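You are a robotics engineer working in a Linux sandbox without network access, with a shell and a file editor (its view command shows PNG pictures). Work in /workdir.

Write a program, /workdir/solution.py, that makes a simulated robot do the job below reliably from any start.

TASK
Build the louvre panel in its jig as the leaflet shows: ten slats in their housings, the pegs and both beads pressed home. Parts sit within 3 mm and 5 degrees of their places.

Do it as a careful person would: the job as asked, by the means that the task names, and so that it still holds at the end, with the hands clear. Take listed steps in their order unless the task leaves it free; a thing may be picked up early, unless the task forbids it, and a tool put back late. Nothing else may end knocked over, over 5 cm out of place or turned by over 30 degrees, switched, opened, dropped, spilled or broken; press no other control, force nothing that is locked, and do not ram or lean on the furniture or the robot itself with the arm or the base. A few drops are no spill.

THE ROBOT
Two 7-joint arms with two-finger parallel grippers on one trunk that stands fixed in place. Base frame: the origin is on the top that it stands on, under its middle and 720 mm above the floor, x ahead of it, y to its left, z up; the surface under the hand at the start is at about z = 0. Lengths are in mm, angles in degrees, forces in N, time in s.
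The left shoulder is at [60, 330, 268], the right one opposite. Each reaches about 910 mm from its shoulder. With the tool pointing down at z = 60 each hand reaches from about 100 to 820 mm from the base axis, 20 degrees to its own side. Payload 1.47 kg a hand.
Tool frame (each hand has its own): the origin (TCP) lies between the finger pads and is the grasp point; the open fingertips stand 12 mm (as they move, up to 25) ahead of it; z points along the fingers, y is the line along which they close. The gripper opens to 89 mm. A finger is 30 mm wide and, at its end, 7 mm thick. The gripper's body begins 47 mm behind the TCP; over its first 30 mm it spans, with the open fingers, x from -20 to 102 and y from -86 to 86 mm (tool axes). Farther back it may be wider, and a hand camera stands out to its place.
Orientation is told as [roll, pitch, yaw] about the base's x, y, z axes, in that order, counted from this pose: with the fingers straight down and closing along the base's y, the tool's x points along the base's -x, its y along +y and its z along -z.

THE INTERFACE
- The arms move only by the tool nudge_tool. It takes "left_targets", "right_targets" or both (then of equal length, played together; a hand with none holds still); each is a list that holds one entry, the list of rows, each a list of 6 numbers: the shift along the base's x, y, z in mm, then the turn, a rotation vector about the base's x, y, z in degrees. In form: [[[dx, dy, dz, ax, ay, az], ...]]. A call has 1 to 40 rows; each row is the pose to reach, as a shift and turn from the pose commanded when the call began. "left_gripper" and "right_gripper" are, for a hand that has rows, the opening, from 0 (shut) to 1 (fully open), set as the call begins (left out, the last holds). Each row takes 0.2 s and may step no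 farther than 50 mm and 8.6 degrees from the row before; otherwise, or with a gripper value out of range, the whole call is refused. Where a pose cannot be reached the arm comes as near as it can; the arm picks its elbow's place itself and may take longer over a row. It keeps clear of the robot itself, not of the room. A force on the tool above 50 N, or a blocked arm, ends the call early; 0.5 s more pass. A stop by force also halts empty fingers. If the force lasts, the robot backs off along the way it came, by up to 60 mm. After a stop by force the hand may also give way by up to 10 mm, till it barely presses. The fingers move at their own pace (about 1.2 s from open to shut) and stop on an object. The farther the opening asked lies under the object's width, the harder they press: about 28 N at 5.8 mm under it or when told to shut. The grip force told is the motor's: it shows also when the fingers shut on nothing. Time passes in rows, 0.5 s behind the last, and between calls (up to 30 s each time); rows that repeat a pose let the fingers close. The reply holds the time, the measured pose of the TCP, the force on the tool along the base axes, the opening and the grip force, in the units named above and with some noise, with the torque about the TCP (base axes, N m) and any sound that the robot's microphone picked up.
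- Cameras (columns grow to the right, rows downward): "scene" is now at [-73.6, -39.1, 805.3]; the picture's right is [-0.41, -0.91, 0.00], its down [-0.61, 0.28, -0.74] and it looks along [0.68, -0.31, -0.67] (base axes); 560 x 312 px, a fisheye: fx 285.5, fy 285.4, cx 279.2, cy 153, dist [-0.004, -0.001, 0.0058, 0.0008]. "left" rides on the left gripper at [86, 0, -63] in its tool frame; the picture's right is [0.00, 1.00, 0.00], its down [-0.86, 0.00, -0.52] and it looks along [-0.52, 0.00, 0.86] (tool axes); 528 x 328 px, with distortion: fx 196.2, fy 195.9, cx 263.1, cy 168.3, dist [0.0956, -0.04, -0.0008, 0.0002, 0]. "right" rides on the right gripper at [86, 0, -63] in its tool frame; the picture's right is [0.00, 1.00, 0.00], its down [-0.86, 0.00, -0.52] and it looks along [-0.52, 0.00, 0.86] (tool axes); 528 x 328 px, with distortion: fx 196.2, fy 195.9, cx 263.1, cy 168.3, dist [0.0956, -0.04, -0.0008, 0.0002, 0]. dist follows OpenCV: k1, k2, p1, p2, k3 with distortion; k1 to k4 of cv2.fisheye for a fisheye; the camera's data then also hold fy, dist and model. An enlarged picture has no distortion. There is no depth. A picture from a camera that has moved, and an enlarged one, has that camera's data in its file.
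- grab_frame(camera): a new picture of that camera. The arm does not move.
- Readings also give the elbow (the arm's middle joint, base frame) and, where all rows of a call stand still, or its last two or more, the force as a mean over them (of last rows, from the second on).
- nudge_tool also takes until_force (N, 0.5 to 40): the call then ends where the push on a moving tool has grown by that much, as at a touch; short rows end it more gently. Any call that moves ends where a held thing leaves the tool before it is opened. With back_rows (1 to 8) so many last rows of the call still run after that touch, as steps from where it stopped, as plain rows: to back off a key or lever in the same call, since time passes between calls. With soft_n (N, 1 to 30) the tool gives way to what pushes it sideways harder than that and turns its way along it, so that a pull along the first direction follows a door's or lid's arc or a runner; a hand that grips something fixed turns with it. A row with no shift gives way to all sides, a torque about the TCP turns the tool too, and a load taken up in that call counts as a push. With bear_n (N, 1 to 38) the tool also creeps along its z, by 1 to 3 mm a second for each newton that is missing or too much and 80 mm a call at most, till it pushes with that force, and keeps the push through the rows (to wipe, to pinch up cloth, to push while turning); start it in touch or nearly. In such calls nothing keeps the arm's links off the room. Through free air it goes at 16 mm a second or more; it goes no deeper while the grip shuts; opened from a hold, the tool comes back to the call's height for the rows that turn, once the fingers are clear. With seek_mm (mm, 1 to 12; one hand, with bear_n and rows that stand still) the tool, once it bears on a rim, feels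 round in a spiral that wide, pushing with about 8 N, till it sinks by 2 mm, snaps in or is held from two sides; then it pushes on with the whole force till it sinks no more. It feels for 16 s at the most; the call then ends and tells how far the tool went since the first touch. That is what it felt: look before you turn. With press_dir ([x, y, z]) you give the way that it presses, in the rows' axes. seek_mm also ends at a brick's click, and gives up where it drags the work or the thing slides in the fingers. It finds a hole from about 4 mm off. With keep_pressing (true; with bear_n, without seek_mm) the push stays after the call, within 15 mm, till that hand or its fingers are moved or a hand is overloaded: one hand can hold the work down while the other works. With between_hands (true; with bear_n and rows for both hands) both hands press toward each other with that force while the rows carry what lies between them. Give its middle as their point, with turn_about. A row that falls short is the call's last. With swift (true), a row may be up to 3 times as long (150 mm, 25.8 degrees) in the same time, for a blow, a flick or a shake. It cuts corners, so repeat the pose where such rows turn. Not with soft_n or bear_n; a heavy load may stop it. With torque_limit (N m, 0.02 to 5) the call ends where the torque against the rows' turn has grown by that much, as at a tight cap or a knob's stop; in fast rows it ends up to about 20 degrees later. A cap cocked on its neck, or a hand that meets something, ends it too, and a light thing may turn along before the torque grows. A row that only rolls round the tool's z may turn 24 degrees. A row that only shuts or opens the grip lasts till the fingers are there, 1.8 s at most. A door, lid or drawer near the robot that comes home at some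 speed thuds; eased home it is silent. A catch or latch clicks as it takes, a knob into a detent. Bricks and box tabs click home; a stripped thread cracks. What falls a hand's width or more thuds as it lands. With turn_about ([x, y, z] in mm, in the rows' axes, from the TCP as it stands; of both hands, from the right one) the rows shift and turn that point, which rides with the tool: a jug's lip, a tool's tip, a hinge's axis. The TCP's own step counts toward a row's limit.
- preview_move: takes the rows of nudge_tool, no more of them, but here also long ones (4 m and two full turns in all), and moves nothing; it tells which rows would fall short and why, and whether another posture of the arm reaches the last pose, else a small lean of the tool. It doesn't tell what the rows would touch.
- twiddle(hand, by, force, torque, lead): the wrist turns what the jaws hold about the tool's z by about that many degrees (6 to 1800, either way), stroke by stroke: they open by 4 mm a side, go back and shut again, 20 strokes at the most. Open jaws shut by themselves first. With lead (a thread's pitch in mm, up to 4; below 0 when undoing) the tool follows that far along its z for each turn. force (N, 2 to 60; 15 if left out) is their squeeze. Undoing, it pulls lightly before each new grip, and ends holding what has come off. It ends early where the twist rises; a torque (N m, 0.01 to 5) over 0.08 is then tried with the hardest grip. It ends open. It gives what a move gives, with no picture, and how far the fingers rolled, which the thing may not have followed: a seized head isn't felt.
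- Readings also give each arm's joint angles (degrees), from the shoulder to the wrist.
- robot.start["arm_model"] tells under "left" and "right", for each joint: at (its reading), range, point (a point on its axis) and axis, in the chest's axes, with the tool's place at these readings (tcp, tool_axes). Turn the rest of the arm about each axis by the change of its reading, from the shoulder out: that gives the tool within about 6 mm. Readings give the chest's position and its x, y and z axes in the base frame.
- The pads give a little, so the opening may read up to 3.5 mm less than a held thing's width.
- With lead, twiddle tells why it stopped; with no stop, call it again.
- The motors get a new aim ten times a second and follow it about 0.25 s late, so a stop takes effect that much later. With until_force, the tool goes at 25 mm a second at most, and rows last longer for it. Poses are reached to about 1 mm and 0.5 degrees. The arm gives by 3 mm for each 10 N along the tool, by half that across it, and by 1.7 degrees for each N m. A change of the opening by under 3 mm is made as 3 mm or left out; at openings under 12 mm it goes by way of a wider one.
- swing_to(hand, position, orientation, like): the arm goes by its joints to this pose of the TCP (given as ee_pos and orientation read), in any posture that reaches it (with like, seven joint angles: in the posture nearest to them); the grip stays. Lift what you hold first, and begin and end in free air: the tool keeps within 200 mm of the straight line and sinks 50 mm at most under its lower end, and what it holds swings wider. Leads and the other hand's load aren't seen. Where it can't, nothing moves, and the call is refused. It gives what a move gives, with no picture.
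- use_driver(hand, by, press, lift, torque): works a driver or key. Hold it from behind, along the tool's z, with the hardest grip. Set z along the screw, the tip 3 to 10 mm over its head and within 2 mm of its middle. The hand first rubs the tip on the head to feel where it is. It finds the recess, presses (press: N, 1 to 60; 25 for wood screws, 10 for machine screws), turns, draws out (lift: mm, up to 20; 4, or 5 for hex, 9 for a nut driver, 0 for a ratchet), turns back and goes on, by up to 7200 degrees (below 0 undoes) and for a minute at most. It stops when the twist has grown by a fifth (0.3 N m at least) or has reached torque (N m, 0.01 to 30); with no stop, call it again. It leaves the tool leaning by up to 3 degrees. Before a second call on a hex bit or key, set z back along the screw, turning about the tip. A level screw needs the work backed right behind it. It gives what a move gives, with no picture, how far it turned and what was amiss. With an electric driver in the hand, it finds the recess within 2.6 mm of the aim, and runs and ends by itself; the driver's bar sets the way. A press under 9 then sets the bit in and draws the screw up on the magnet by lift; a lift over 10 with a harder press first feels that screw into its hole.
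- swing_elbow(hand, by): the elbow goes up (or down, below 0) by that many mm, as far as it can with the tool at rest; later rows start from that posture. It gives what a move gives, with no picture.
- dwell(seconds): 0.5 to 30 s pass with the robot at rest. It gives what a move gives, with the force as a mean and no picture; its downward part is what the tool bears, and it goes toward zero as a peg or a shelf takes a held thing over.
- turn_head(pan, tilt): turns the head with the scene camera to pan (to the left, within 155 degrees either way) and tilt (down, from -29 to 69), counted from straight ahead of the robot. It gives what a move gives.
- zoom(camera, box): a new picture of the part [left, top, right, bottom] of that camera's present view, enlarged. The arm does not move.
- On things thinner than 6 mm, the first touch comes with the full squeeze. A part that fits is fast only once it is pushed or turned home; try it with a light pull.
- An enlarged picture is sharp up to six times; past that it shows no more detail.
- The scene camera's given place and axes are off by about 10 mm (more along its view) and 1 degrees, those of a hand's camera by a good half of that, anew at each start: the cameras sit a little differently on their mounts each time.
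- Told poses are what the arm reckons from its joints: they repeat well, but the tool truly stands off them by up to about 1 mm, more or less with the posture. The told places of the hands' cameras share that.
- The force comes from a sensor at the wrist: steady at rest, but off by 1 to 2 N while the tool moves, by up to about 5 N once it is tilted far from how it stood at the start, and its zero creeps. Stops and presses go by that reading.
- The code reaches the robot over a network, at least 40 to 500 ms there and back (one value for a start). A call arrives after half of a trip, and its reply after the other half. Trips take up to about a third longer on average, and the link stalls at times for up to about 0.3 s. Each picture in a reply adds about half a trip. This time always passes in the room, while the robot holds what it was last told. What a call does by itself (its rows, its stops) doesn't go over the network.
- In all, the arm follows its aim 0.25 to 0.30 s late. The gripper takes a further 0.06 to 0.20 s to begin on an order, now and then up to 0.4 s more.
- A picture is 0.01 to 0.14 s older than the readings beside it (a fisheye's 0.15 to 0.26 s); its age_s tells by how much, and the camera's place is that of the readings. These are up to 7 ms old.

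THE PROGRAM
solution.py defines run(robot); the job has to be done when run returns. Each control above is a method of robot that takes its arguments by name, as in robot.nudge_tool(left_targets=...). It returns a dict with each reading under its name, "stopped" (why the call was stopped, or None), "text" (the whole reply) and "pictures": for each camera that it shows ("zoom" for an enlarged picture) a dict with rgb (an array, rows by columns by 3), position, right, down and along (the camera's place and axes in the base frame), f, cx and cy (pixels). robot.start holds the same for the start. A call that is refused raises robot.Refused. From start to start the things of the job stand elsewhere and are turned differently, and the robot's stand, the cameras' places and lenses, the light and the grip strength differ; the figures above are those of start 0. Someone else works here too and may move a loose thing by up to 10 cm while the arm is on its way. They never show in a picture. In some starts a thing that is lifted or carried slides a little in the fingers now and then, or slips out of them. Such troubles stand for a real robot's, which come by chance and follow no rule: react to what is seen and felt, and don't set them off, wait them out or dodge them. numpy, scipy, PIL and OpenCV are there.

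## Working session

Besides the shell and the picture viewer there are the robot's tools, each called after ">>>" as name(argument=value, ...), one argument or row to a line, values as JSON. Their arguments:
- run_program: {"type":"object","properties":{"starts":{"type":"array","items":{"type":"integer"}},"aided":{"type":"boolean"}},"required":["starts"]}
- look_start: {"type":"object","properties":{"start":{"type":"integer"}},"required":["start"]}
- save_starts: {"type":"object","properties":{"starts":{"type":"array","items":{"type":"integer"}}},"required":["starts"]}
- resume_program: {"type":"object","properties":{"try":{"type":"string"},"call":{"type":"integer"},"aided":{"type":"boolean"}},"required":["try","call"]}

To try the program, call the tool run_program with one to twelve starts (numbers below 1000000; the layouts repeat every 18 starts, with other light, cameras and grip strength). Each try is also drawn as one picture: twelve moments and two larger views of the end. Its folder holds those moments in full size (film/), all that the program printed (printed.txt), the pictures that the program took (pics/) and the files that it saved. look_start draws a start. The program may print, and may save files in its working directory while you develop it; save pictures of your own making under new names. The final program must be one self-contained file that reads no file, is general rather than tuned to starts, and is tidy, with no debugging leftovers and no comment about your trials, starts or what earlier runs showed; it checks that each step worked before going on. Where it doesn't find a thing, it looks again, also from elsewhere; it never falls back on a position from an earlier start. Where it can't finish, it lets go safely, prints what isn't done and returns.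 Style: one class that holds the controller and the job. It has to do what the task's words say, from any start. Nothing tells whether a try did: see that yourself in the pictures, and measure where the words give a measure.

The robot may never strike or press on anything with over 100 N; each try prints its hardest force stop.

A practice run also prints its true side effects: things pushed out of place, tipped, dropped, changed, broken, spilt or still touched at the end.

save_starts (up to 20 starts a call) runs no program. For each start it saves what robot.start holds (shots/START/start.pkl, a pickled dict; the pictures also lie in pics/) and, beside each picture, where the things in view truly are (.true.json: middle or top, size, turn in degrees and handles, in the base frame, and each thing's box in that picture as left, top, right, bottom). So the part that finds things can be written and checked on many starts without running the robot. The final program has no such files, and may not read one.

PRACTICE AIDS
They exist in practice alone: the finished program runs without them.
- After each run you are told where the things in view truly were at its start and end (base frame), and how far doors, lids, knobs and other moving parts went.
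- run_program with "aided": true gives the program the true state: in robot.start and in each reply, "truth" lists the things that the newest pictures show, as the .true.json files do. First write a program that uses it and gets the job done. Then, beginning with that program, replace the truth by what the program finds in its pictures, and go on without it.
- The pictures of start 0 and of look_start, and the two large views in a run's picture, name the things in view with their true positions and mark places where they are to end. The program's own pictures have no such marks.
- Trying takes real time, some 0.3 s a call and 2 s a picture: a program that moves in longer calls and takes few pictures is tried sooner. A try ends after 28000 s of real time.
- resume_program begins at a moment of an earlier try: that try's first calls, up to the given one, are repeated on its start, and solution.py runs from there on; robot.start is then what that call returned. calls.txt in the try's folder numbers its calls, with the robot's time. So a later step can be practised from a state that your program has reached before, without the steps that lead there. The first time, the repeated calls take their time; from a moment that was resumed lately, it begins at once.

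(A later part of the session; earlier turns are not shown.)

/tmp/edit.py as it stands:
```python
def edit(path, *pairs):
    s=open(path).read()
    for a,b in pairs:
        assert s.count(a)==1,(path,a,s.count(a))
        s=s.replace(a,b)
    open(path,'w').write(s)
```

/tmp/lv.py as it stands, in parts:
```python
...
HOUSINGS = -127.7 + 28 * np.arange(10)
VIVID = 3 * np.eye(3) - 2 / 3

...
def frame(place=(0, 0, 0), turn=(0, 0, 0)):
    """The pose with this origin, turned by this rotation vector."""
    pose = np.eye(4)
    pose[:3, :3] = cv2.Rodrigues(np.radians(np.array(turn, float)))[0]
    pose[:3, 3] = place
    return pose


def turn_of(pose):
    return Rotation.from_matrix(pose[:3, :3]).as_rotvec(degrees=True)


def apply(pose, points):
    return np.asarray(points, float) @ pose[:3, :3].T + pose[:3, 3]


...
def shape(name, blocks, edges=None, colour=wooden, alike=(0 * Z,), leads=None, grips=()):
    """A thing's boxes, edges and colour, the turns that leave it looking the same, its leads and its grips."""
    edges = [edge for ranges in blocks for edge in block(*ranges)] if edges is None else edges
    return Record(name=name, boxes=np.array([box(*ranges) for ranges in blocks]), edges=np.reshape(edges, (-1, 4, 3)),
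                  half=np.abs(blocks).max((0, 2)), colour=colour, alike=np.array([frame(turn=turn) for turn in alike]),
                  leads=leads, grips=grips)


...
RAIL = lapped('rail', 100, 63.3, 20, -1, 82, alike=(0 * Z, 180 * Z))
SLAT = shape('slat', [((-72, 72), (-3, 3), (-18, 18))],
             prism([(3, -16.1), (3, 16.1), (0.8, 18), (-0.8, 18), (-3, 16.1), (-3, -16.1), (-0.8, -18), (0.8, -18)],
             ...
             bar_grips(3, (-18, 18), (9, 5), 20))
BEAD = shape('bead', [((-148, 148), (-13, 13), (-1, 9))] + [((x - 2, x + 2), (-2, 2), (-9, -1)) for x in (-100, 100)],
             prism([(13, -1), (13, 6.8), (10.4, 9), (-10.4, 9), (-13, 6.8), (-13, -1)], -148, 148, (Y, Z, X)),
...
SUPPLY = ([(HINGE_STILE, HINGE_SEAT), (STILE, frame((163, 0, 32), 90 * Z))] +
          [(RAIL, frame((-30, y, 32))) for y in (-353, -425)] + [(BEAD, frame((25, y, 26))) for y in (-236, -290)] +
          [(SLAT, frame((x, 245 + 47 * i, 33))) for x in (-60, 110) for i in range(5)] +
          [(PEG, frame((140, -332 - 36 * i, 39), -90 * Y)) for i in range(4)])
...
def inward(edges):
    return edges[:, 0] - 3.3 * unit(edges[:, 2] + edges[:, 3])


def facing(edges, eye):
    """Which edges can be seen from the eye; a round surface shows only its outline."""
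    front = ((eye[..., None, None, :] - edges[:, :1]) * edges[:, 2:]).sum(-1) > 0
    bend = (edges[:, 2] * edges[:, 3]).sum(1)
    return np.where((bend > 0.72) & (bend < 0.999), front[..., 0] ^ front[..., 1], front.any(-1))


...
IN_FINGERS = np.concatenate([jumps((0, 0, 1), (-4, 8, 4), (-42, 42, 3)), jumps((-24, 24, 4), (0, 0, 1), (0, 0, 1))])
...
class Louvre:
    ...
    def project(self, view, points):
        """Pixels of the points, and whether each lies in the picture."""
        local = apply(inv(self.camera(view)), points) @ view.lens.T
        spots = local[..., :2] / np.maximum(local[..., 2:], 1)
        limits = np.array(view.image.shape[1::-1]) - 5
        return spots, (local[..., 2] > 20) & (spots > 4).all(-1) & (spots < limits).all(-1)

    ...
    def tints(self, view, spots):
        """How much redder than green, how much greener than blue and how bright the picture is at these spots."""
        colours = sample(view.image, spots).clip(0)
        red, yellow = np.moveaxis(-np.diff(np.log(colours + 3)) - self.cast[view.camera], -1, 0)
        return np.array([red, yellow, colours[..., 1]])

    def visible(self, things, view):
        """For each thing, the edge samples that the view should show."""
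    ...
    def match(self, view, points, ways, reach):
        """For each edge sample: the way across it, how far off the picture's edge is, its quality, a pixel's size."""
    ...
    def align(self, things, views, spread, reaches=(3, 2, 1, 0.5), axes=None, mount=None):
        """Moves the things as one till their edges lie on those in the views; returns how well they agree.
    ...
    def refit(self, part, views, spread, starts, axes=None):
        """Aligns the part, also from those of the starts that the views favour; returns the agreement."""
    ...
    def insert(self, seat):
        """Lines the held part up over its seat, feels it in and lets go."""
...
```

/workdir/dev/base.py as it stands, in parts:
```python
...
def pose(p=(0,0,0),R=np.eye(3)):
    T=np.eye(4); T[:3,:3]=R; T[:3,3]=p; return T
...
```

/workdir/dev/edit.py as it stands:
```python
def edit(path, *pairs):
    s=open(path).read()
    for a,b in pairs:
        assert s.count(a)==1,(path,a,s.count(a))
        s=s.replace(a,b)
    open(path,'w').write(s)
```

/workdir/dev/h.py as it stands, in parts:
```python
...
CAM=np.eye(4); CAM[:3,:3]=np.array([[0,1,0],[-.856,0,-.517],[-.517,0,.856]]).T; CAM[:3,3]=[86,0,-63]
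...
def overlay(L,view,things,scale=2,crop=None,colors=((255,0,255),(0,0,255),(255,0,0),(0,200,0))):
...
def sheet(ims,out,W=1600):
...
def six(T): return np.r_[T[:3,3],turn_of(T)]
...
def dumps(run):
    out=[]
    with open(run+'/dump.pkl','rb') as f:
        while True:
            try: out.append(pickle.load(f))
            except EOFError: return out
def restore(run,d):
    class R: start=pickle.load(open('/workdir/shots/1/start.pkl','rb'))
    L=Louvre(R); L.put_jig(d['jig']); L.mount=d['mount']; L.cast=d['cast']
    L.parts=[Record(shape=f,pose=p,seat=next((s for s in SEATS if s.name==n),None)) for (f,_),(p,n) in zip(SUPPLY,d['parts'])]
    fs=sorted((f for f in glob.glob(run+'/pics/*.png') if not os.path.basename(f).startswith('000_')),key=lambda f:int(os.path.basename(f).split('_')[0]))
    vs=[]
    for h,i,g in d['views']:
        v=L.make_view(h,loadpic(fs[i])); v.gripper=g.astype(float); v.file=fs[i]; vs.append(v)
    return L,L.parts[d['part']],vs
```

View /workdir/pics/v1.png

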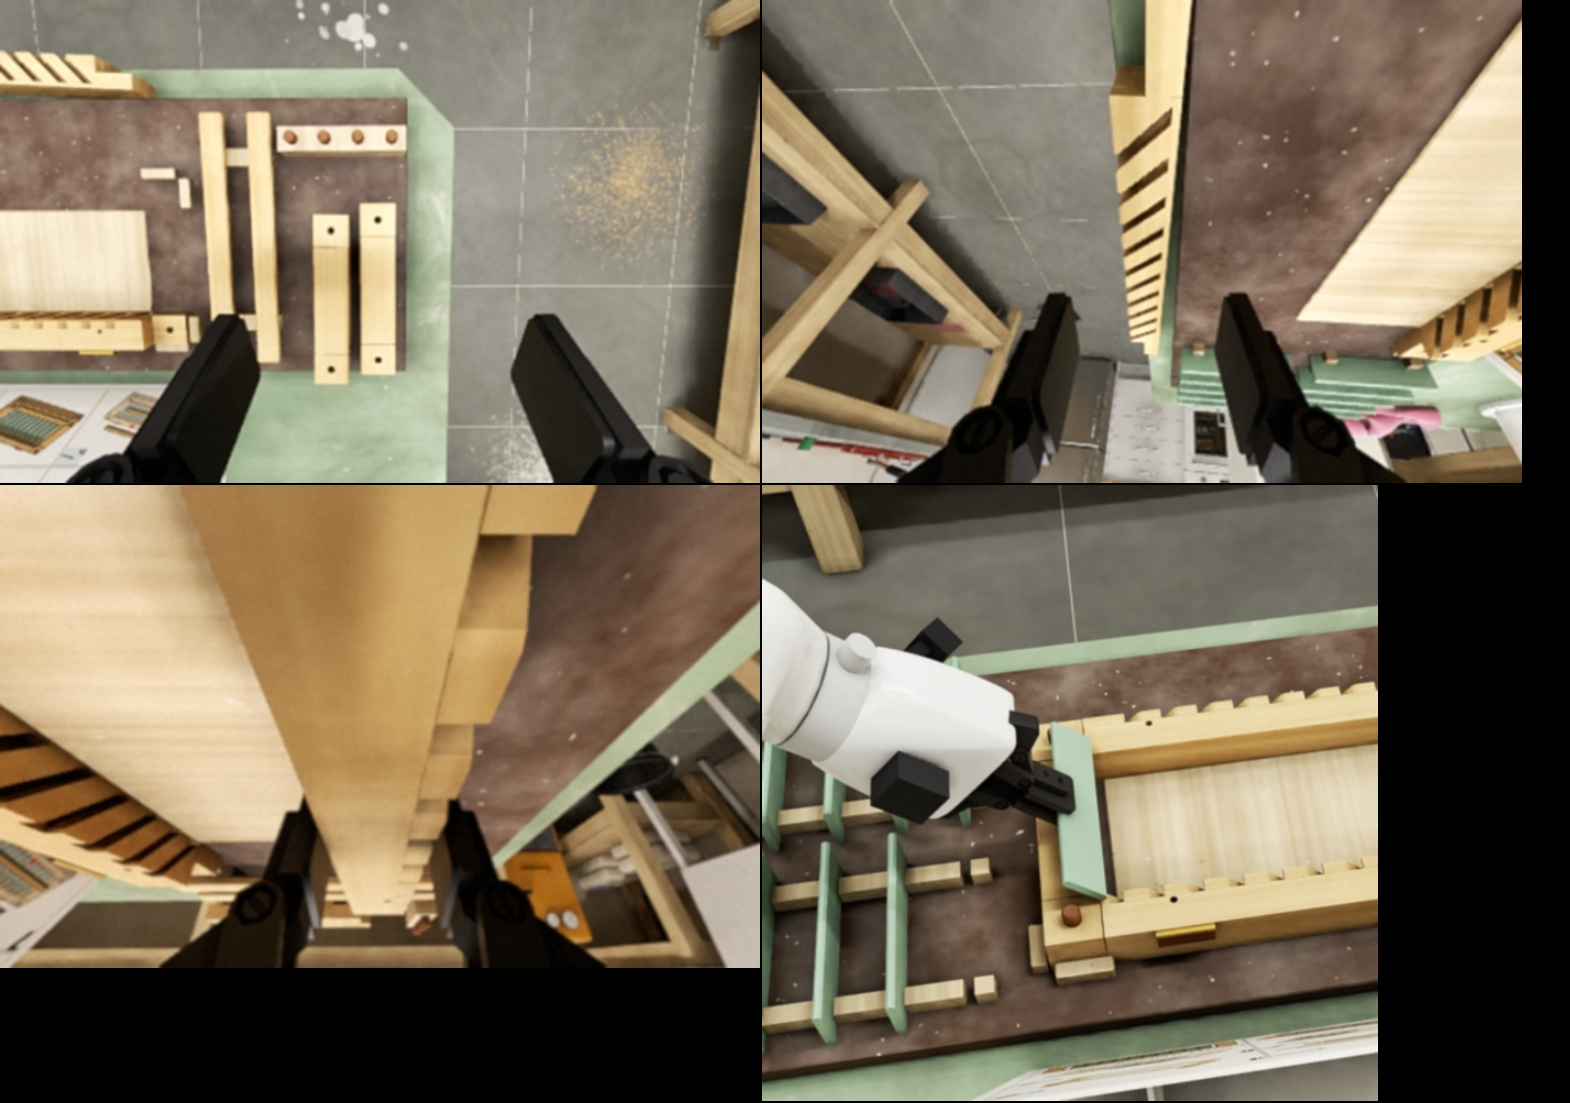

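```bash
cd /workdir/dev && python3 - <<'EOF'
from edit import edit
edit('h.py',("if not os.path.basename(f).startswith('000_'))","if not os.path.basename(f).startswith('000_') and not f.endswith('_scene.png'))"))
EOF
cat > w1.py <<'EOF'
from h import *
def tally(L,things,views,reach=0.7):
    found=expected=0
    for view in views:
        for thing, edges in zip(things, L.visible(things, view)):
            if len(edges):
                spots = L.project(view, apply(thing.pose, inward(edges)))[0]
                right = thing.shape.colour(*L.tints(view, spots[None]))[0]
                quality = L.match(view, apply(thing.pose, edges[:, 0]), edges[:, 1] @ thing.pose[:3, :3].T, reach)[2]
                lengths = norm(edges[:, 1], axis=1) + 1
                found += (quality * (0.2 + 0.8 * right)) @ lengths; expected += lengths.sum()
    return found,expected
for run in ['../runs/026_start0','../runs/026_start1','../runs/026_start10','../runs/026_start16']:
    for d in dumps(run):
        if d['part']==1 and d['name']=='refit':
            L,p,vs=restore(run,d); o=[]; P=p.pose
            for t in (0,180):
                p.pose=P@frame(turn=t*Z); a=L.align([p],vs,(2,)*6); f,e=tally(L,[p],vs); o.append('%.2f f%.0f e%.0f ev %.0f/%.0f'%(a,f,e,f-.3*e,f-.15*e))
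            print(run[-7:],d['call'],len(vs),d['held'],' | '.join(o))
EOF
python3 w1.py
```

```text
_start0 44 2 False 0.78 f1580 e1979 ev 986/1283 | 0.85 f2399 e2781 ev 1565/1982
_start0 55 1 False 0.78 f980 e1215 ev 615/798 | 0.87 f1237 e1376 ev 824/1031
_start0 57 2 False 0.75 f1660 e2169 ev 1010/1335 | 0.87 f2424 e2732 ev 1604/2014
_start0 62 1 True 0.42 f453 e1037 ev 141/297 | 0.45 f635 e1374 ev 223/429
_start0 64 1 True 0.72 f771 e1037 ev 460/615 | 0.76 f1109 e1413 ev 685/897
_start0 67 1 True 0.41 f311 e726 ev 93/202 | 0.60 f469 e737 ev 248/359
_start0 74 1 True 0.39 f289 e691 ev 81/185 | 0.59 f443 e715 ev 229/336
_start0 77 1 True 0.24 f174 e683 ev -31/71 | 0.54 f412 e723 ev 196/304
_start0 79 1 True 0.41 f310 e711 ev 96/203 | 0.44 f343 e741 ev 121/232
_start0 87 1 False 0.42 f489 e1129 ev 150/320 | 0.69 f790 e1109 ev 457/623
_start1 48 1 False 0.71 f692 e928 ev 414/553 | 0.43 f430 e951 ev 145/288
_start1 50 2 False 0.71 f1284 e1766 ev 754/1019 | 0.41 f767 e1819 ev 221/494
_start1 55 1 True 0.81 f440 e506 ev 288/364 | 0.32 f173 e505 ev 21/97
_start1 58 1 True 0.78 f433 e512 ev 280/356 | 0.33 f176 e499 ev 26/101
_start1 60 1 True 0.79 f439 e512 ev 285/362 | 0.34 f181 e496 ev 33/107
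_start1 66 1 False 0.68 f1119 e1609 ev 636/877 | 0.27 f571 e2095 ev -58/256
start10 48 1 False 0.74 f736 e951 ev 451/594 | 0.51 f493 e928 ev 215/354
start10 50 2 False 0.75 f1401 e1819 ev 855/1128 | 0.50 f897 e1766 ev 367/632
start10 55 1 True 0.73 f356 e451 ev 221/289 | 0.37 f181 e456 ev 45/113
start10 58 1 True 0.72 f354 e451 ev 218/286 | 0.32 f158 e451 ev 23/91
start10 60 1 True 0.72 f345 e440 ev 213/279 | 0.30 f142 e439 ev 10/76
start10 66 1 False 0.69 f1231 e1740 ev 709/970 | 0.28 f620 e2200 ev -40/290
start16 48 1 False 0.78 f785 e973 ev 494/640 | 0.46 f473 e977 ev 180/326
start16 50 2 False 0.80 f1520 e1862 ev 961/1240 | 0.45 f875 e1896 ev 306/590
start16 55 1 True 0.80 f367 e420 ev 242/304 | 0.31 f145 e427 ev 17/81
start16 58 1 True 0.79 f374 e431 ev 245/309 | 0.32 f152 e438 ev 21/87
start16 60 1 True 0.76 f343 e409 ev 221/282 | 0.34 f158 e430 ev 29/94
start16 66 1 False 0.72 f1225 e1663 ev 726/976 | 0.28 f603 e2124 ev -34/284
```

```bash
cd /workdir/dev && cat > w2.py <<'EOF'
from h import *
ims=[]
for run,c,k,tp in (('../runs/026_start10',691,0,(611,63,24)),('../runs/026_start10',691,1,(611,63,24)),('../runs/026_start10',693,0,(611,63,24)),('../runs/026_start16',539,0,(420,-126.5,50.5))):
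    d=[d for d in dumps(run) if d['call']==c][-1]; L,p,vs=restore(run,d); v=vs[k]
    P=p.pose; p.pose=frame(tp,90*Z); a=L.align([p],vs,(2,2,.5,.1,.1,1)); print(a,six(p.pose))
    for dy in (-120,0):
        s=L.project(v,p.pose[:3,3]+dy*Y)[0].astype(int); r=48; K=4
        x,y=np.clip(s-r,0,np.array(v.image.shape[1::-1])-2*r)*K
        raw=cv2.resize(v.image.clip(0,255).astype(np.uint8),None,fx=K,fy=K,interpolation=cv2.INTER_CUBIC); ov=overlay(L,v,[p],K)
        ims.append(np.hstack([raw[y:y+2*r*K,x:x+2*r*K],ov[y:y+2*r*K,x:x+2*r*K]]))
    a=L.align([p],vs,(3,)*6); print('  free',a,six(p.pose))
sheet(ims,'../pics/v1.png',1570)
EOF
python3 w2.py
```

```text
0.6964331028759874 [610.93  61.32  23.49  -0.     0.01  89.89]
  free 0.7545619146256253 [610.59  61.31  23.33   2.04   2.01  89.86]
0.6964331028759874 [610.93  61.32  23.49  -0.     0.01  89.89]
  free 0.7545619146256253 [610.59  61.31  23.33   2.04   2.01  89.86]
0.8132050485129 [611.18  60.65  23.84  -0.01   0.02  89.87]
  free 0.8788936303872037 [611.09  59.95  24.67   1.97   2.28  89.89]
0.5574149527137903 [ 419.01 -126.74   50.29    0.     -0.01   89.87]
  free 0.5694904685638094 [ 419.14 -127.38   49.43   -0.9    -1.26   89.85]
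```

View /workdir/pics/v1.png

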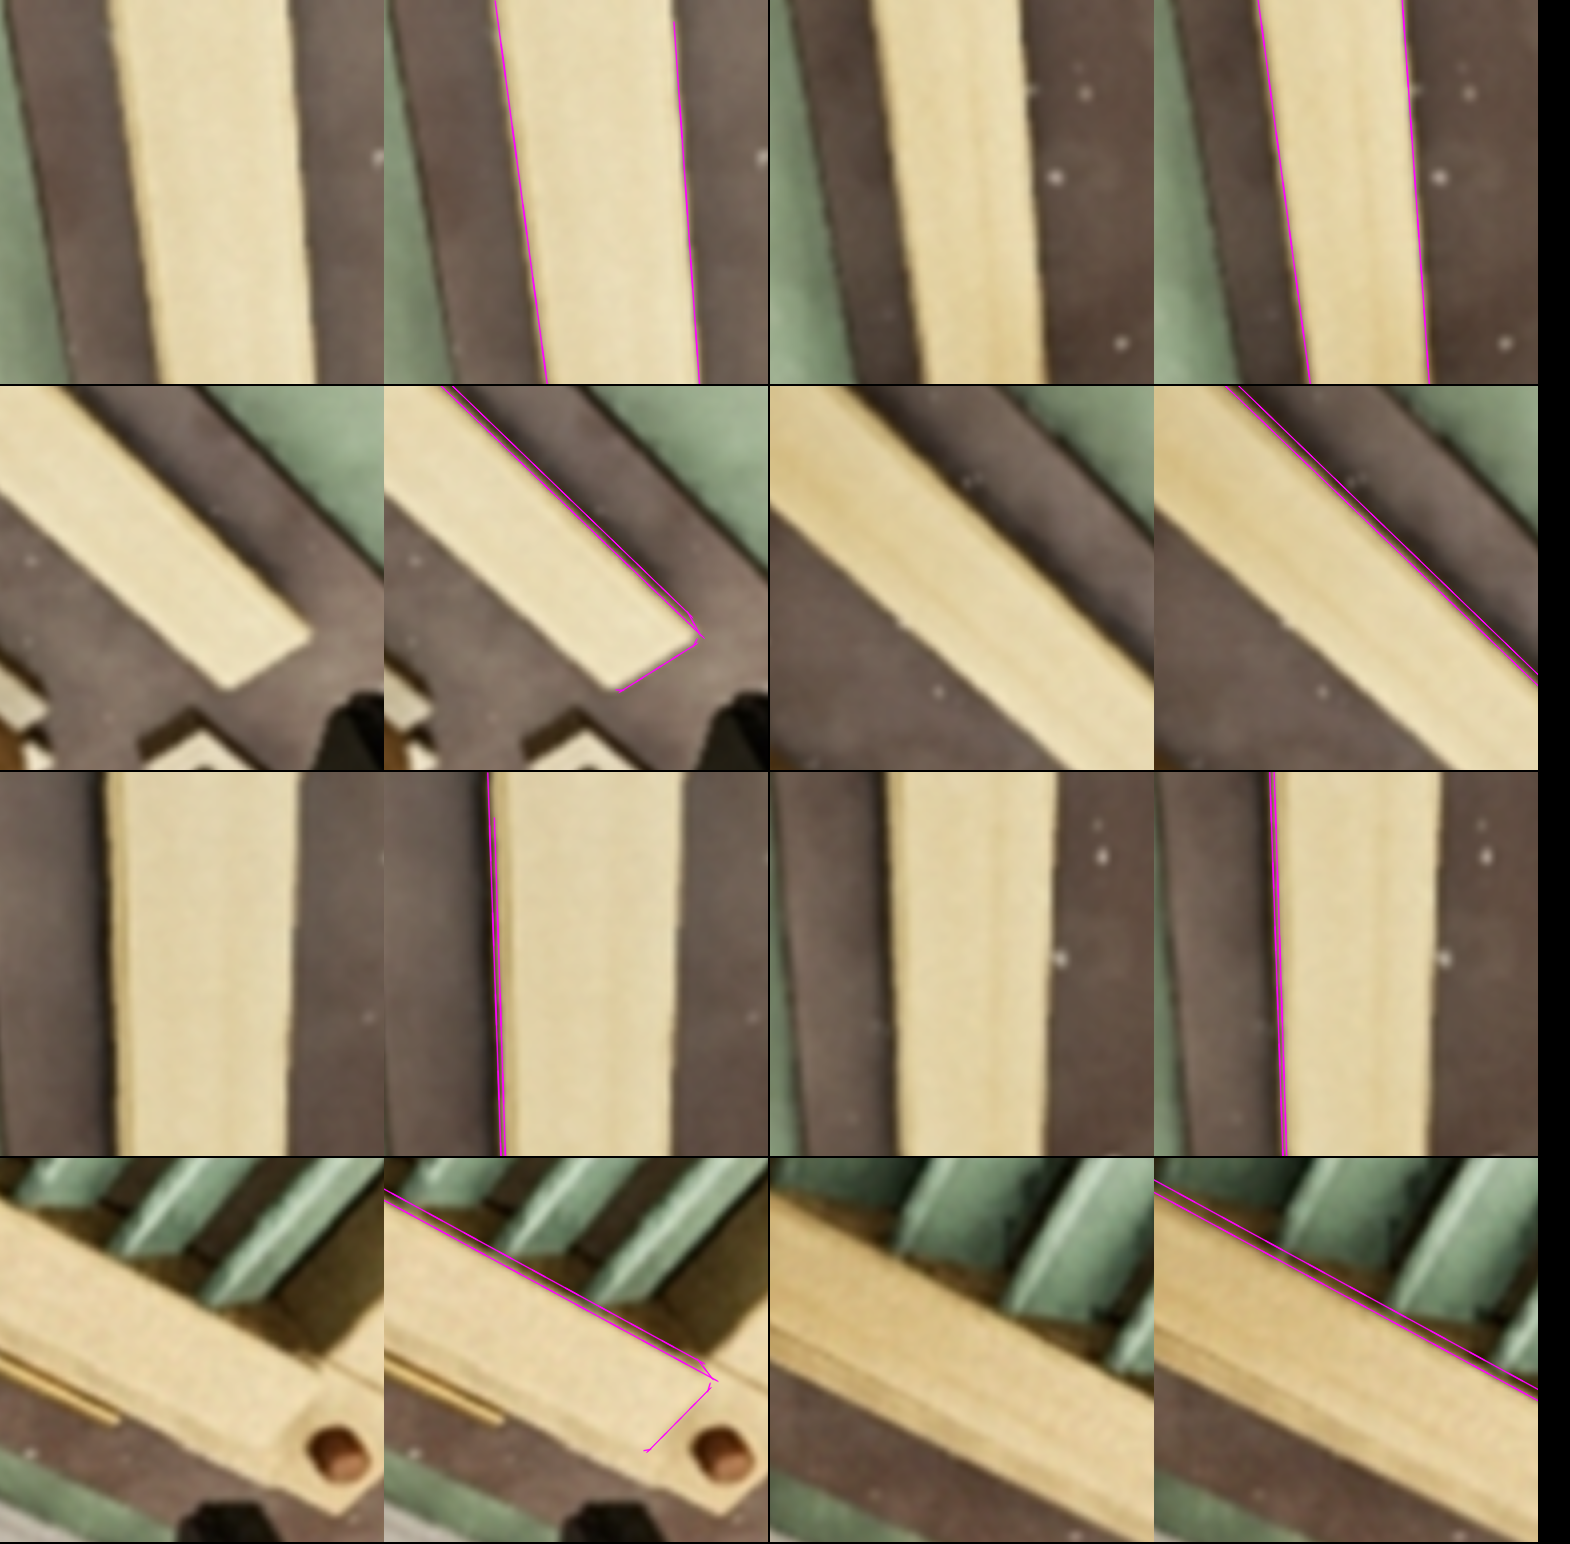

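```bash
cd /workdir && python3 - <<'EOF'
import sys; sys.path.insert(0,'dev')
from edit import edit
edit('src/a_geometry.py',
("SLAT = shape('slat', [((-72, 72), (-3, 3), (-18, 18))],","SLAT = shape('slat', [((-72, 72), (-3, 3), (-16.1, 16.1)), ((-72, 72), (-0.8, 0.8), (-18, 18))],"),
("BEAD = shape('bead', [((-148, 148), (-13, 13), (-1, 9))] + [((x - 2, x + 2), (-2, 2), (-9, -1)) for x in (-100, 100)],",
 "BEAD = shape('bead', [((-148, 148), (-13, 13), (-1, 6.8)), ((-148, 148), (-10.4, 10.4), (0, 9))] +\n             [((x - 2, x + 2), (-2, 2), (-9, -1)) for x in (-100, 100)],"),
("(bend > 0.72)","(bend > ROUND)"),("VIVID = 3","ROUND = 0.72\nVIVID = 3"))
EOF
cd dev && cat > w3.py <<'EOF'
from h import *
import lv
name=sys.argv[1]; 
for run in sys.argv[2:]:
    run='../runs/'+run
    for d in dumps(run):
        if d['name']!='refit' or SUPPLY[d['part']][0].name!=name or not d['truth']: continue
        L,p,vs=restore(run,d)
        ts=[t for t in d['truth'] if name in t['name']]
        if not ts: continue
        t=min(ts,key=lambda t:norm(np.array(t['centre'])-p.pose[:3,3]))
        if norm(np.array(t['centre'])-p.pose[:3,3])>12 or abs(t['tilt'])>1: continue
        P=frame(np.array(t['centre'])+[.7,-.7,1],(t['yaw']-(90 if name=='slat' else 0))*Z); o=[]
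        for r in (0.72,0.62):
            lv.ROUND=r; p.pose=P; a=L.align([p],vs,(3,3,3,3,3,3)); e=six(inv(frame(t['centre'],turn_of(P)))@p.pose)
            o.append('%.2f %s'%(a,np.round(e,1)))
        print(run[-7:],d['call'],len(vs),'held' if d['held'] else '    ',' | '.join(o))
EOF
python3 w3.py bead 026_start1 026_start10 026_start16 | head -70
```

```text
_start1 518 1      0.81 [-2.  -0.6  3.8  0.3  1.3  0.2] | 0.81 [-2.  -0.6  3.8  0.3  1.3  0.2]
_start1 520 2      0.84 [-2.3 -0.5  3.1  0.6  1.   0.2] | 0.84 [-2.3 -0.5  3.1  0.6  1.   0.2]
_start1 525 1 held 0.81 [-0.7 -0.1  1.5  0.1 -0.2  0.2] | 0.81 [-0.7 -0.1  1.5  0.1 -0.2  0.2]
_start1 528 1 held 0.62 [ 0.7 -0.4  1.2  0.1  0.1  0. ] | 0.62 [ 0.7 -0.4  1.2  0.1  0.1  0. ]
_start1 530 1 held 0.65 [0.7 0.2 1.  0.  0.5 0.1] | 0.65 [0.7 0.2 1.  0.  0.5 0.1]
_start1 537 1      0.52 [ 1.1 -0.1 -0.8 -1.6  0.6 -0.2] | 0.41 [ 0.5 -1.3 -2.   0.6 -0.1  0.4]
_start1 540 1      0.73 [-1.   0.1 -2.7 -2.7 -0.  -0.2] | 0.66 [-0.7  0.1 -2.5 -2.8  0.1 -0.2]
_start1 542 2      0.76 [-0.7 -0.1 -2.4 -3.8  0.4 -0.2] | 0.70 [-0.5 -0.  -2.2 -4.1  0.3 -0.2]
_start1 547 1 held 0.79 [ 0.7  0.2  1.8 -0.4  0.3 -0.2] | 0.79 [ 0.7  0.1  1.3  0.  -0.  -0.1]
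_start1 559 1      0.60 [ 0.7 -0.8  0.2 -3.2  2.3 -0.3] | 0.46 [ 0.5 -0.9  0.5 -0.7  2.  -0.1]
_start1 561 1      0.76 [-0.3 -0.1 -1.3 -1.8 -0.2 -0.2] | 0.69 [-0.3 -0.  -1.2 -2.2 -0.2 -0.2]
_start1 563 2      0.73 [ 0.2  0.   0.2 -1.3 -0.3 -0.2] | 0.69 [ 0.1  0.   0.1 -1.3 -0.3 -0.2]
_start1 568 1 held 0.75 [ 0.7 -0.3  0.8  0.1 -0.1 -0.1] | 0.75 [ 0.7 -0.3  0.8  0.1 -0.1 -0.1]
_start1 582 1 held 0.60 [ 0.3 -1.2  5.9 -0.3 -3.2 -0.6] | 0.60 [ 0.3 -1.2  5.9 -0.3 -3.2 -0.6]
_start1 589 1 held 0.79 [ 0.7  0.2  1.   0.  -0.9 -0.2] | 0.79 [ 0.7  0.2  1.   0.  -0.9 -0.2]
_start1 610 1 held 0.81 [0.7 0.1 0.9 0.1 0.2 0.2] | 0.81 [0.7 0.1 0.9 0.1 0.2 0.2]
_start1 612 1 held 0.61 [ 0.3 -0.9  5.  -0.3 -3.6 -0.3] | 0.61 [ 0.3 -0.9  5.  -0.3 -3.6 -0.3]
_start1 711 1      0.71 [0.5 0.1 0.4 0.1 0.2 0.1] | 0.71 [0.5 0.1 0.4 0.1 0.2 0.1]
_start1 713 2      0.76 [ 2.5 -0.   1.   0.1  0.7  0.1] | 0.76 [ 2.5 -0.   1.   0.1  0.7  0.1]
_start1 718 1 held 0.70 [ 0.5 -0.9  7.7 -0.5 -1.  -0.3] | 0.70 [ 0.5 -0.9  7.7 -0.5 -1.  -0.3]
_start1 736 1      0.74 [ 0.4 -0.3  0.1  0.3 -1.5 -0.3] | 0.74 [ 0.4 -0.3  0.1  0.3 -1.5 -0.3]
_start1 738 2      0.77 [ 1.1 -0.5  0.6 -0.9 -1.4 -0.3] | 0.77 [ 1.1 -0.5  0.6 -0.9 -1.4 -0.3]
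_start1 743 1 held 0.59 [ 0.7 -0.2  0.8  0.1 -0.7 -0. ] | 0.59 [ 0.7 -0.2  0.8  0.1 -0.7 -0. ]
_start1 746 1 held 0.82 [ 0.7 -0.6  0.5  0.2  0.1  0.1] | 0.82 [ 0.7 -0.6  0.5  0.2  0.1  0.1]
_start1 748 1 held 0.64 [ 0.4 -0.3  3.8 -0.2 -3.3 -0.8] | 0.64 [ 0.4 -0.3  3.8 -0.2 -3.3 -0.8]
start10 604 1      0.88 [-1.9 -0.1  1.8  0.6  0.8 -0.4] | 0.88 [-1.9 -0.1  1.8  0.6  0.8 -0.4]
start10 606 2      0.89 [-3.  -0.2  1.5  0.3  0.3 -0.4] | 0.89 [-3.  -0.2  1.5  0.3  0.3 -0.4]
start10 611 1 held 0.83 [-0.7 -0.5  0.8  0.1  0.  -0.7] | 0.83 [-0.7 -0.5  0.8  0.1  0.  -0.7]
start10 614 1 held 0.76 [ 0.7  0.5  1.   0.   0.6 -0.1] | 0.76 [ 0.7  0.5  1.   0.   0.6 -0.1]
start10 675 2      0.75 [-0.7  0.2 -1.  -0.5 -0.1 -0.7] | 0.71 [-1.   0.2 -0.   1.3  0.2 -0.6]
start10 677 1      0.89 [-0.6  0.6  0.4 -2.8  0.7 -0.7] | 0.87 [ 0.1  0.4 -0.7 -0.7  0.5 -0.7]
start10 691 2      0.78 [ 1.8 -0.5 -0.6 -3.   0.1 -0.2] | 0.70 [ 2.  -0.6 -0.8 -0.5  0.2 -0.2]
start10 693 1      0.88 [ 2.1  0.1  1.  -2.6 -0.7 -0. ] | 0.87 [ 1.4 -0.1 -0.3 -0.4 -0.5 -0. ]
start10 695 2      0.90 [ 2.6  0.3  1.  -2.5 -0.5 -0.1] | 0.90 [ 2.1  0.1 -0.2  0.1 -0.2 -0.1]
start10 781 1      0.58 [-0.1  0.5 -1.5  1.1 -0.1  0.2] | 0.44 [-0.  -0.9  1.8  0.6  1.8 -0.4]
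start10 784 1      0.73 [ 2.3  1.  -5.3 -2.4 -1.  -0.4] | 0.58 [ 1.6  1.7 -4.   2.1 -1.1 -0.3]
start10 786 2      0.73 [ 3.3  1.  -1.  -0.7  0.9 -0.3] | 0.68 [ 3.1  1.  -1.  -0.   0.8 -0.3]
start10 791 1 held 0.77 [ 0.7  0.4  0.7  0.  -0.5 -0.6] | 0.77 [ 0.7  0.4  0.7  0.  -0.5 -0.6]
start10 803 1      0.59 [ 0.4  0.9 -1.   1.4  0.3 -0.4] | 0.51 [ 1.3  1.2 -0.5 -1.   0.9 -0.9]
start16 520 1      0.84 [-1.2  0.3  2.2 -0.3  0.8  0. ] | 0.84 [-1.2  0.3  2.2 -0.3  0.8  0. ]
start16 522 2      0.87 [-1.3  0.3  2.  -0.8  0.7  0. ] | 0.87 [-1.3  0.3  2.  -0.8  0.7  0. ]
start16 527 1 held 0.82 [-0.7  0.3  1.2  0.  -0.3  0. ] | 0.82 [-0.7  0.3  1.2  0.  -0.3  0. ]
start16 530 1 held 0.74 [ 0.7 -1.4  2.4  0.1 -0.5 -0.2] | 0.74 [ 0.7 -1.4  2.4  0.1 -0.5 -0.2]
start16 539 1      0.56 [ 0.9 -0.8 -1.5  1.8 -0.  -0.1] | 0.30 [ 2.7 -2.3 -0.8  0.   1.2 -0.7]
start16 542 1      0.70 [ 1.  -0.5 -2.9 -3.5  1.2  0.4] | 0.58 [ 1.2 -0.6 -2.6 -1.4  1.2  0.4]
start16 544 2      0.73 [ 0.5 -0.4 -4.6 -3.3  1.7  0.3] | 0.67 [ 0.2 -0.4 -4.7 -3.5  1.7  0.3]
start16 560 2      0.60 [-1.1 -0.5  1.2  0.8  0.7  0.1] | 0.50 [-1.7 -1.   2.8  1.   0.9  0.1]
start16 563 1      0.67 [ 1.4 -0.3 -1.5 -3.2  1.8  0.4] | 0.57 [ 0.5 -0.3 -0.5 -0.7  1.8  0.3]
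start16 565 2      0.75 [ 0.3 -0.6 -4.9 -3.8  2.   0.2] | 0.66 [ 0.4 -0.6 -5.  -3.1  2.1  0.2]
start16 582 2      0.61 [-0.5 -0.1  0.7  1.7  0.1  0.1] | 0.50 [-2.2 -0.8  3.5  0.5 -0.1 -0.1]
start16 585 1      0.68 [-0.1 -0.4 -3.3 -3.1  2.3  0.3] | 0.56 [ 0.2 -0.4 -2.4 -1.9  2.2  0.3]
start16 587 2      0.75 [ 0.3 -0.6 -5.2 -4.1  1.7  0.3] | 0.67 [ 0.3 -0.6 -5.4 -4.   1.8  0.3]
start16 604 2      0.60 [-1.  -0.3  1.1  1.2  0.4  0.2] | 0.53 [-0.9 -0.8  2.7  0.7  1.2  0.1]
start16 606 1      0.65 [-0.2 -1.4  0.3 -5.3 -0.2  0.1] | 0.55 [-0.4 -1.9 -0.7 -0.  -0.3 -0. ]
start16 608 2      0.58 [ 0.  -0.1  1.5  0.5  0.6 -0. ] | 0.51 [-0.1 -1.3  0.5 -0.4  0.2 -0.2]
start16 623 2      0.59 [-0.  -0.4  0.4 -0.1  0.4  0.2] | 0.52 [ 0.2 -0.5  2.4  1.1  1.4  0.3]
start16 626 1      0.60 [ 1.1  0.2 -1.7 -1.3  0.7  0.7] | 0.50 [ 0.2  0.8 -0.  -0.4 -0.3  1.2]
start16 628 2      0.61 [ 2.3  0.1 -2.4 -0.7  1.3  0.3] | 0.54 [ 0.2  1.2  1.  -0.4 -0.6  1.2]
start16 644 2      0.61 [-1.   0.   0.8  1.7  0.4  0.1] | 0.55 [-1.6 -0.1  0.4 -0.4 -2.  -0. ]
start16 646 1      0.62 [ 0.2 -1.1 -0.3 -5.2 -0.1  0.1] | 0.44 [-0.1 -1.9 -1.7  0.3 -0.6  0.3]
start16 648 2      0.64 [-0.2 -0.5 -2.1  0.6 -1.   0.2] | 0.45 [ 0.5 -0.4  1.2  0.2  0.8 -0.4]
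start16 653 1 held 0.71 [ 0.7 -0.6  0.7 -1.2  0.1 -0. ] | 0.77 [ 0.8 -1.3 -0.9  0.1 -1.3  0.6]
```

```bash
cd /workdir/dev && cat > w4.py <<'EOF'
from h import *
name=sys.argv[1]
for run in sys.argv[2:]:
    run='../runs/'+run
    for d in dumps(run):
        if d['name']!='refit' or SUPPLY[d['part']][0].name!=name or not d['truth'] or not d['held']: continue
        L,p,vs=restore(run,d)
        ts=[t for t in d['truth'] if name in t['name']]
        if not ts: continue
        t=min(ts,key=lambda t:norm(np.array(t['centre'])-p.pose[:3,3]))
        if norm(np.array(t['centre'])-p.pose[:3,3])>12 or abs(t['tilt'])>1: continue
        T=frame(np.array(t['centre']),(t['yaw']-(0 if name=='bead' else 90 if name=='rail' else 0))*Z); o=[]
        pads=vs[0].told@inv(CAM)@frame(18*Z)
        for piv in (0,12,-12):
            p.pose=before=pads@frame((1,.3,.5),piv*Y)@inv(pads)@T
            a=L.refit(p,vs,(.3,.3,.3,.3,4,.3),pads@IN_FINGERS@inv(pads)@before,pads); e=six(inv(T)@p.pose)
            o.append('%.2f %s'%(a,np.round(e[[0,1,2,4]],1)))
        print(run[-7:],d['call'],t['centre'],' | '.join(o))
EOF
python3 w4.py bead 026_start1 026_start10 026_start16 | head -70;  python3 w4.py rail 026_start0 026_start10 026_start16 | head -70
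```

```text
_start1 525 [523.0, -416.0, 62.0] 0.77 [-0.9  0.  -0.4 -0.4] | 0.74 [-0.9  0.  -0.6  0.3] | 0.76 [-0.9  0.1 -0.2 -1. ]
_start1 528 [421.0, -130.0, 84.0] 0.60 [-1.  -0.1 -0.4  0.1] | 0.60 [-0.9 -0.1 -0.6 -0. ] | 0.57 [-1.  -0.1 -0.2 -0.7]
_start1 530 [420.0, -130.0, 63.0] 0.62 [-1.1  0.3 -0.4  0.6] | 0.59 [-1.2  0.3 -0.7  1.8] | 0.64 [-1.   0.3 -0.2 -0.2]
_start1 547 [421.0, -127.0, 87.0] 0.78 [ 1.  -0.3 -0.3 -0.3] | 0.74 [ 1.  -0.3 -0.5 -0.9] | 0.78 [ 1.1 -0.2 -0.1  0.1]
_start1 568 [421.0, -127.0, 87.0] 0.73 [ 1.1 -0.5 -0.4 -0.2] | 0.70 [ 1.1 -0.5 -0.6 -0.9] | 0.71 [ 1.  -0.4 -0.1  0.5]
_start1 582 [421.0, -121.0, 64.0] 0.62 [ 0.7 -0.4 -0.4  1.2] | 0.62 [ 0.7 -0.5 -0.6  0.6] | 0.63 [ 0.8 -0.4 -0.2  1.3]
_start1 589 [420.0, -120.0, 85.0] 0.78 [-22.8   0.1   0.6  -0.9] | 0.69 [ 1.1 -0.  -0.7 -1.4] | 0.73 [ 1.1 -0.  -0.3 -0.5]
_start1 610 [420.0, -120.0, 85.0] 0.76 [ 1.  -0.1 -0.5 -0. ] | 0.73 [ 0.9 -0.1 -0.7 -0.4] | 0.75 [ 1.  -0.1 -0.2  0.9]
_start1 612 [421.0, -119.0, 65.0] 0.63 [ 0.9 -0.4 -0.4  0.7] | 0.63 [ 0.7 -0.4 -0.6  0.9] | 0.60 [ 0.8 -0.3 -0.1  2.2]
_start1 718 [426.0, -114.0, 88.0] 0.53 [ 0.8 -0.1 -0.7  1. ] | 0.57 [ 1.  -0.2  3.3 -0.5] | 0.53 [ 0.3  0.  -1.2  5. ]
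_start1 743 [431.0, -145.0, 90.0] 0.56 [ 1.  -0.2 -0.5 -0.3] | 0.54 [ 1.1 -0.3 -0.7 -1.5] | 0.57 [ 1.1 -0.3 -0.2 -0.3]
_start1 746 [421.0, -120.0, 86.0] 0.78 [ 0.9 -0.6 -0.4  0.3] | 0.73 [ 0.9 -0.6 -0.7 -0.5] | 0.78 [ 1.  -0.6 -0.2  0.8]
_start1 748 [420.0, -121.0, 65.0] 0.62 [ 1.  -0.1 -0.5 -0.3] | 0.61 [ 0.9 -0.1 -0.7 -0.3] | 0.62 [ 1.1 -0.  -0.3 -0.3]
start10 611 [472.0, -167.0, 62.0] 0.81 [-1.3  0.1 -0.7  1.7] | 0.80 [-1.3  0.1 -1.   2.4] | 0.80 [-1.2  0.  -0.4  1. ]
start10 614 [370.0, 119.0, 84.0] 0.74 [-1.2  0.6 -0.4  1.2] | 0.71 [-1.2  0.7 -0.7  1.9] | 0.73 [-1.2  0.6 -0.2  0.4]
start10 791 [371.0, 123.0, 87.0] 0.77 [-1.2  0.5 -0.5  0.9] | 0.76 [-1.1  0.5 -0.7  1. ] | 0.76 [-1.1  0.5 -0.3  0.2]
start16 527 [522.0, -418.0, 62.0] 0.78 [-1.   0.2 -0.4  0.2] | 0.76 [-1.1  0.2 -0.7  1.1] | 0.77 [-0.9  0.2 -0.2 -0.9]
start16 530 [419.0, -129.0, 85.0] 0.45 [-0.4 -0.1  3.5 -1.8] | 0.45 [-0.3 -0.1  3.3 -1.7] | 0.45 [-0.5 -0.1  3.7 -2.1]
start16 653 [418.0, -127.0, 87.0] 0.69 [-1.  -0.4 -0.3 -0.1] | 0.68 [-0.9 -0.5 -0.5 -0.1] | 0.71 [-1.1 -0.4 -0.  -0.2]
_start0 146 [455.0, -499.0, 67.0] 0.79 [-0.6  0.7 -0.8 -1.2] | 0.78 [-0.5  0.7 -1.  -1.2] | 0.79 [-0.7  0.7 -0.7 -1.1]
_start0 149 [497.0, 45.0, 93.0] 0.65 [-0.9  0.9 -0.7 -0.5] | 0.66 [-0.8  0.9 -0.9 -0.5] | 0.64 [-1.   0.9 -0.5 -0.4]
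_start0 151 [499.0, 42.0, 73.0] 0.67 [-0.8  1.2 -0.8 -0.8] | 0.65 [-0.6  1.1 -1.1 -1. ] | 0.68 [-0.9  1.2 -0.5 -0.7]
_start0 158 [499.0, 42.0, 93.0] 0.74 [-1.   0.9 -0.5 -0. ] | 0.74 [-0.8  0.9 -0.7 -0.1] | 0.73 [-1.1  0.9 -0.3  0.1]
_start0 160 [500.0, 42.0, 73.0] 0.75 [-0.8  0.8 -0.7 -0.6] | 0.74 [-0.6  0.8 -0.9 -0.6] | 0.75 [-0.9  0.8 -0.5 -0.5]
_start0 177 [468.0, -553.0, 68.0] 0.69 [ 0.9 -0.6 -0.5  0.7] | 0.67 [ 0.8 -0.6 -0.8 -0.5] | 0.67 [ 1.  -0.7 -0.4  0.9]
_start0 180 [496.0, -299.0, 93.0] 0.69 [ 1.  -0.6 -0.5  0.3] | 0.69 [ 0.8 -0.8 -0.7  0.2] | 0.66 [ 1.  -0.6 -0.4  0.5]
_start0 182 [497.0, -298.0, 73.0] 0.70 [ 0.9 -0.9 -0.5  0.2] | 0.72 [ 0.7 -1.  -0.7  0.2] | 0.68 [ 1.  -0.9 -0.3  0.3]
_start0 199 [496.0, -307.0, 68.0] 0.74 [ 0.8 -0.5 -0.5 -0.2] | 0.75 [ 0.7 -0.5 -0.6 -0.4] | 0.70 [ 1.  -0.5 -0.4  0.3]
_start0 202 [497.0, -297.0, 92.0] 0.66 [ 0.9 -1.  -0.4  0.8] | 0.66 [ 0.8 -1.  -0.6  0.6] | 0.62 [ 1.  -0.9 -0.2  1.1]
_start0 204 [497.0, -297.0, 72.0] 0.71 [ 0.9 -0.9 -0.4  0.3] | 0.71 [ 0.8 -0.9 -0.6  0.3] | 0.70 [ 0.9 -0.8 -0.2  0.5]
start10 75 [418.0, -229.0, 68.0] 0.83 [-3.  -0.2 -0.7  0.1] | 0.78 [ 0.7 -0.2 -1.   1.2] | 0.77 [ 0.9 -0.2 -0.7  1.1]
start10 78 [448.0, 293.0, 93.0] 0.75 [ 1.  -0.4 -0.7  0.1] | 0.76 [ 0.9 -0.4 -0.9  0.1] | 0.74 [ 1.1 -0.4 -0.6  0.1]
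start10 80 [448.0, 292.0, 73.0] 0.78 [ 1.  -0.  -0.6  0.1] | 0.79 [ 0.8 -0.  -0.8  0.2] | 0.77 [ 1.1 -0.  -0.5  0.1]
start10 89 [450.0, 291.0, 73.0] 0.69 [ 1.   0.2 -0.7  0.6] | 0.70 [ 0.8  0.2 -0.8  0.6] | 0.67 [ 1.1  0.2 -0.6  0.6]
start10 98 [449.0, 292.0, 73.0] 0.78 [ 1.  -0.2 -0.7 -0. ] | 0.79 [ 0.8 -0.2 -0.8  0. ] | 0.77 [ 1.1 -0.3 -0.5 -0. ]
start10 125 [608.0, 211.0, 68.0] 0.79 [ 0.9 -0.  -0.5  0.4] | 0.79 [ 0.8 -0.  -0.7  0.5] | 0.78 [ 1.  -0.  -0.4  0.5]
start10 128 [449.0, 293.0, 92.0] 0.71 [ 0.9 -0.3 -0.7  0.2] | 0.72 [ 0.8 -0.3 -0.8  0.2] | 0.69 [ 1.  -0.3 -0.5  0.1]
start10 130 [447.0, 292.0, 73.0] 0.72 [ 1.  -0.1 -0.7 -0.2] | 0.73 [ 0.9 -0.1 -0.8 -0.2] | 0.71 [ 1.1 -0.1 -0.5 -0.3]
start10 151 [447.0, -48.0, 94.0] 0.53 [ 1.2 -0.5 -4.4 -1.5] | 0.52 [ 1.1 -0.5 -4.6 -1.5] | 0.54 [ 1.2 -0.4 -4.2 -1.5]
start10 153 [447.0, -48.0, 74.0] 0.71 [ 0.9 -0.1 -0.4  0.5] | 0.72 [ 0.9 -0.2  3.2  1. ] | 0.73 [ 0.9 -0.1 -0.2  0.8]
start16 75 [467.0, -480.0, 67.0] 0.73 [ 0.9 -0.6 -0.6  0.2] | 0.74 [ 0.8 -0.6 -0.8  0. ] | 0.70 [ 1.  -0.6 -0.4  0.7]
start16 78 [498.0, 43.0, 93.0] 0.69 [ 0.9 -0.6 -0.6  0.7] | 0.70 [ 0.8 -0.6 -0.8  0.7] | 0.68 [ 0.9 -0.6 -0.4  1.2]
start16 80 [498.0, 43.0, 73.0] 0.63 [ 0.9 -0.7 -0.5  1. ] | 0.63 [ 0.8 -0.8 -0.8  0.7] | 0.60 [ 1.  -0.7 -0.4  2. ]
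start16 122 [496.0, -298.0, 92.0] 0.62 [-0.6  0.3 -1.1  1.6] | 0.63 [-0.6  0.3 -1.3  1.7] | 0.59 [-0.8  0.3 -0.9  1.7]
start16 124 [498.0, -297.0, 73.0] 0.63 [-1.1  0.4 -1.1  1.6] | 0.63 [-1.2  0.4 -1.4  2.3] | 0.60 [-1.3  0.2  0.9 -3.5]
```

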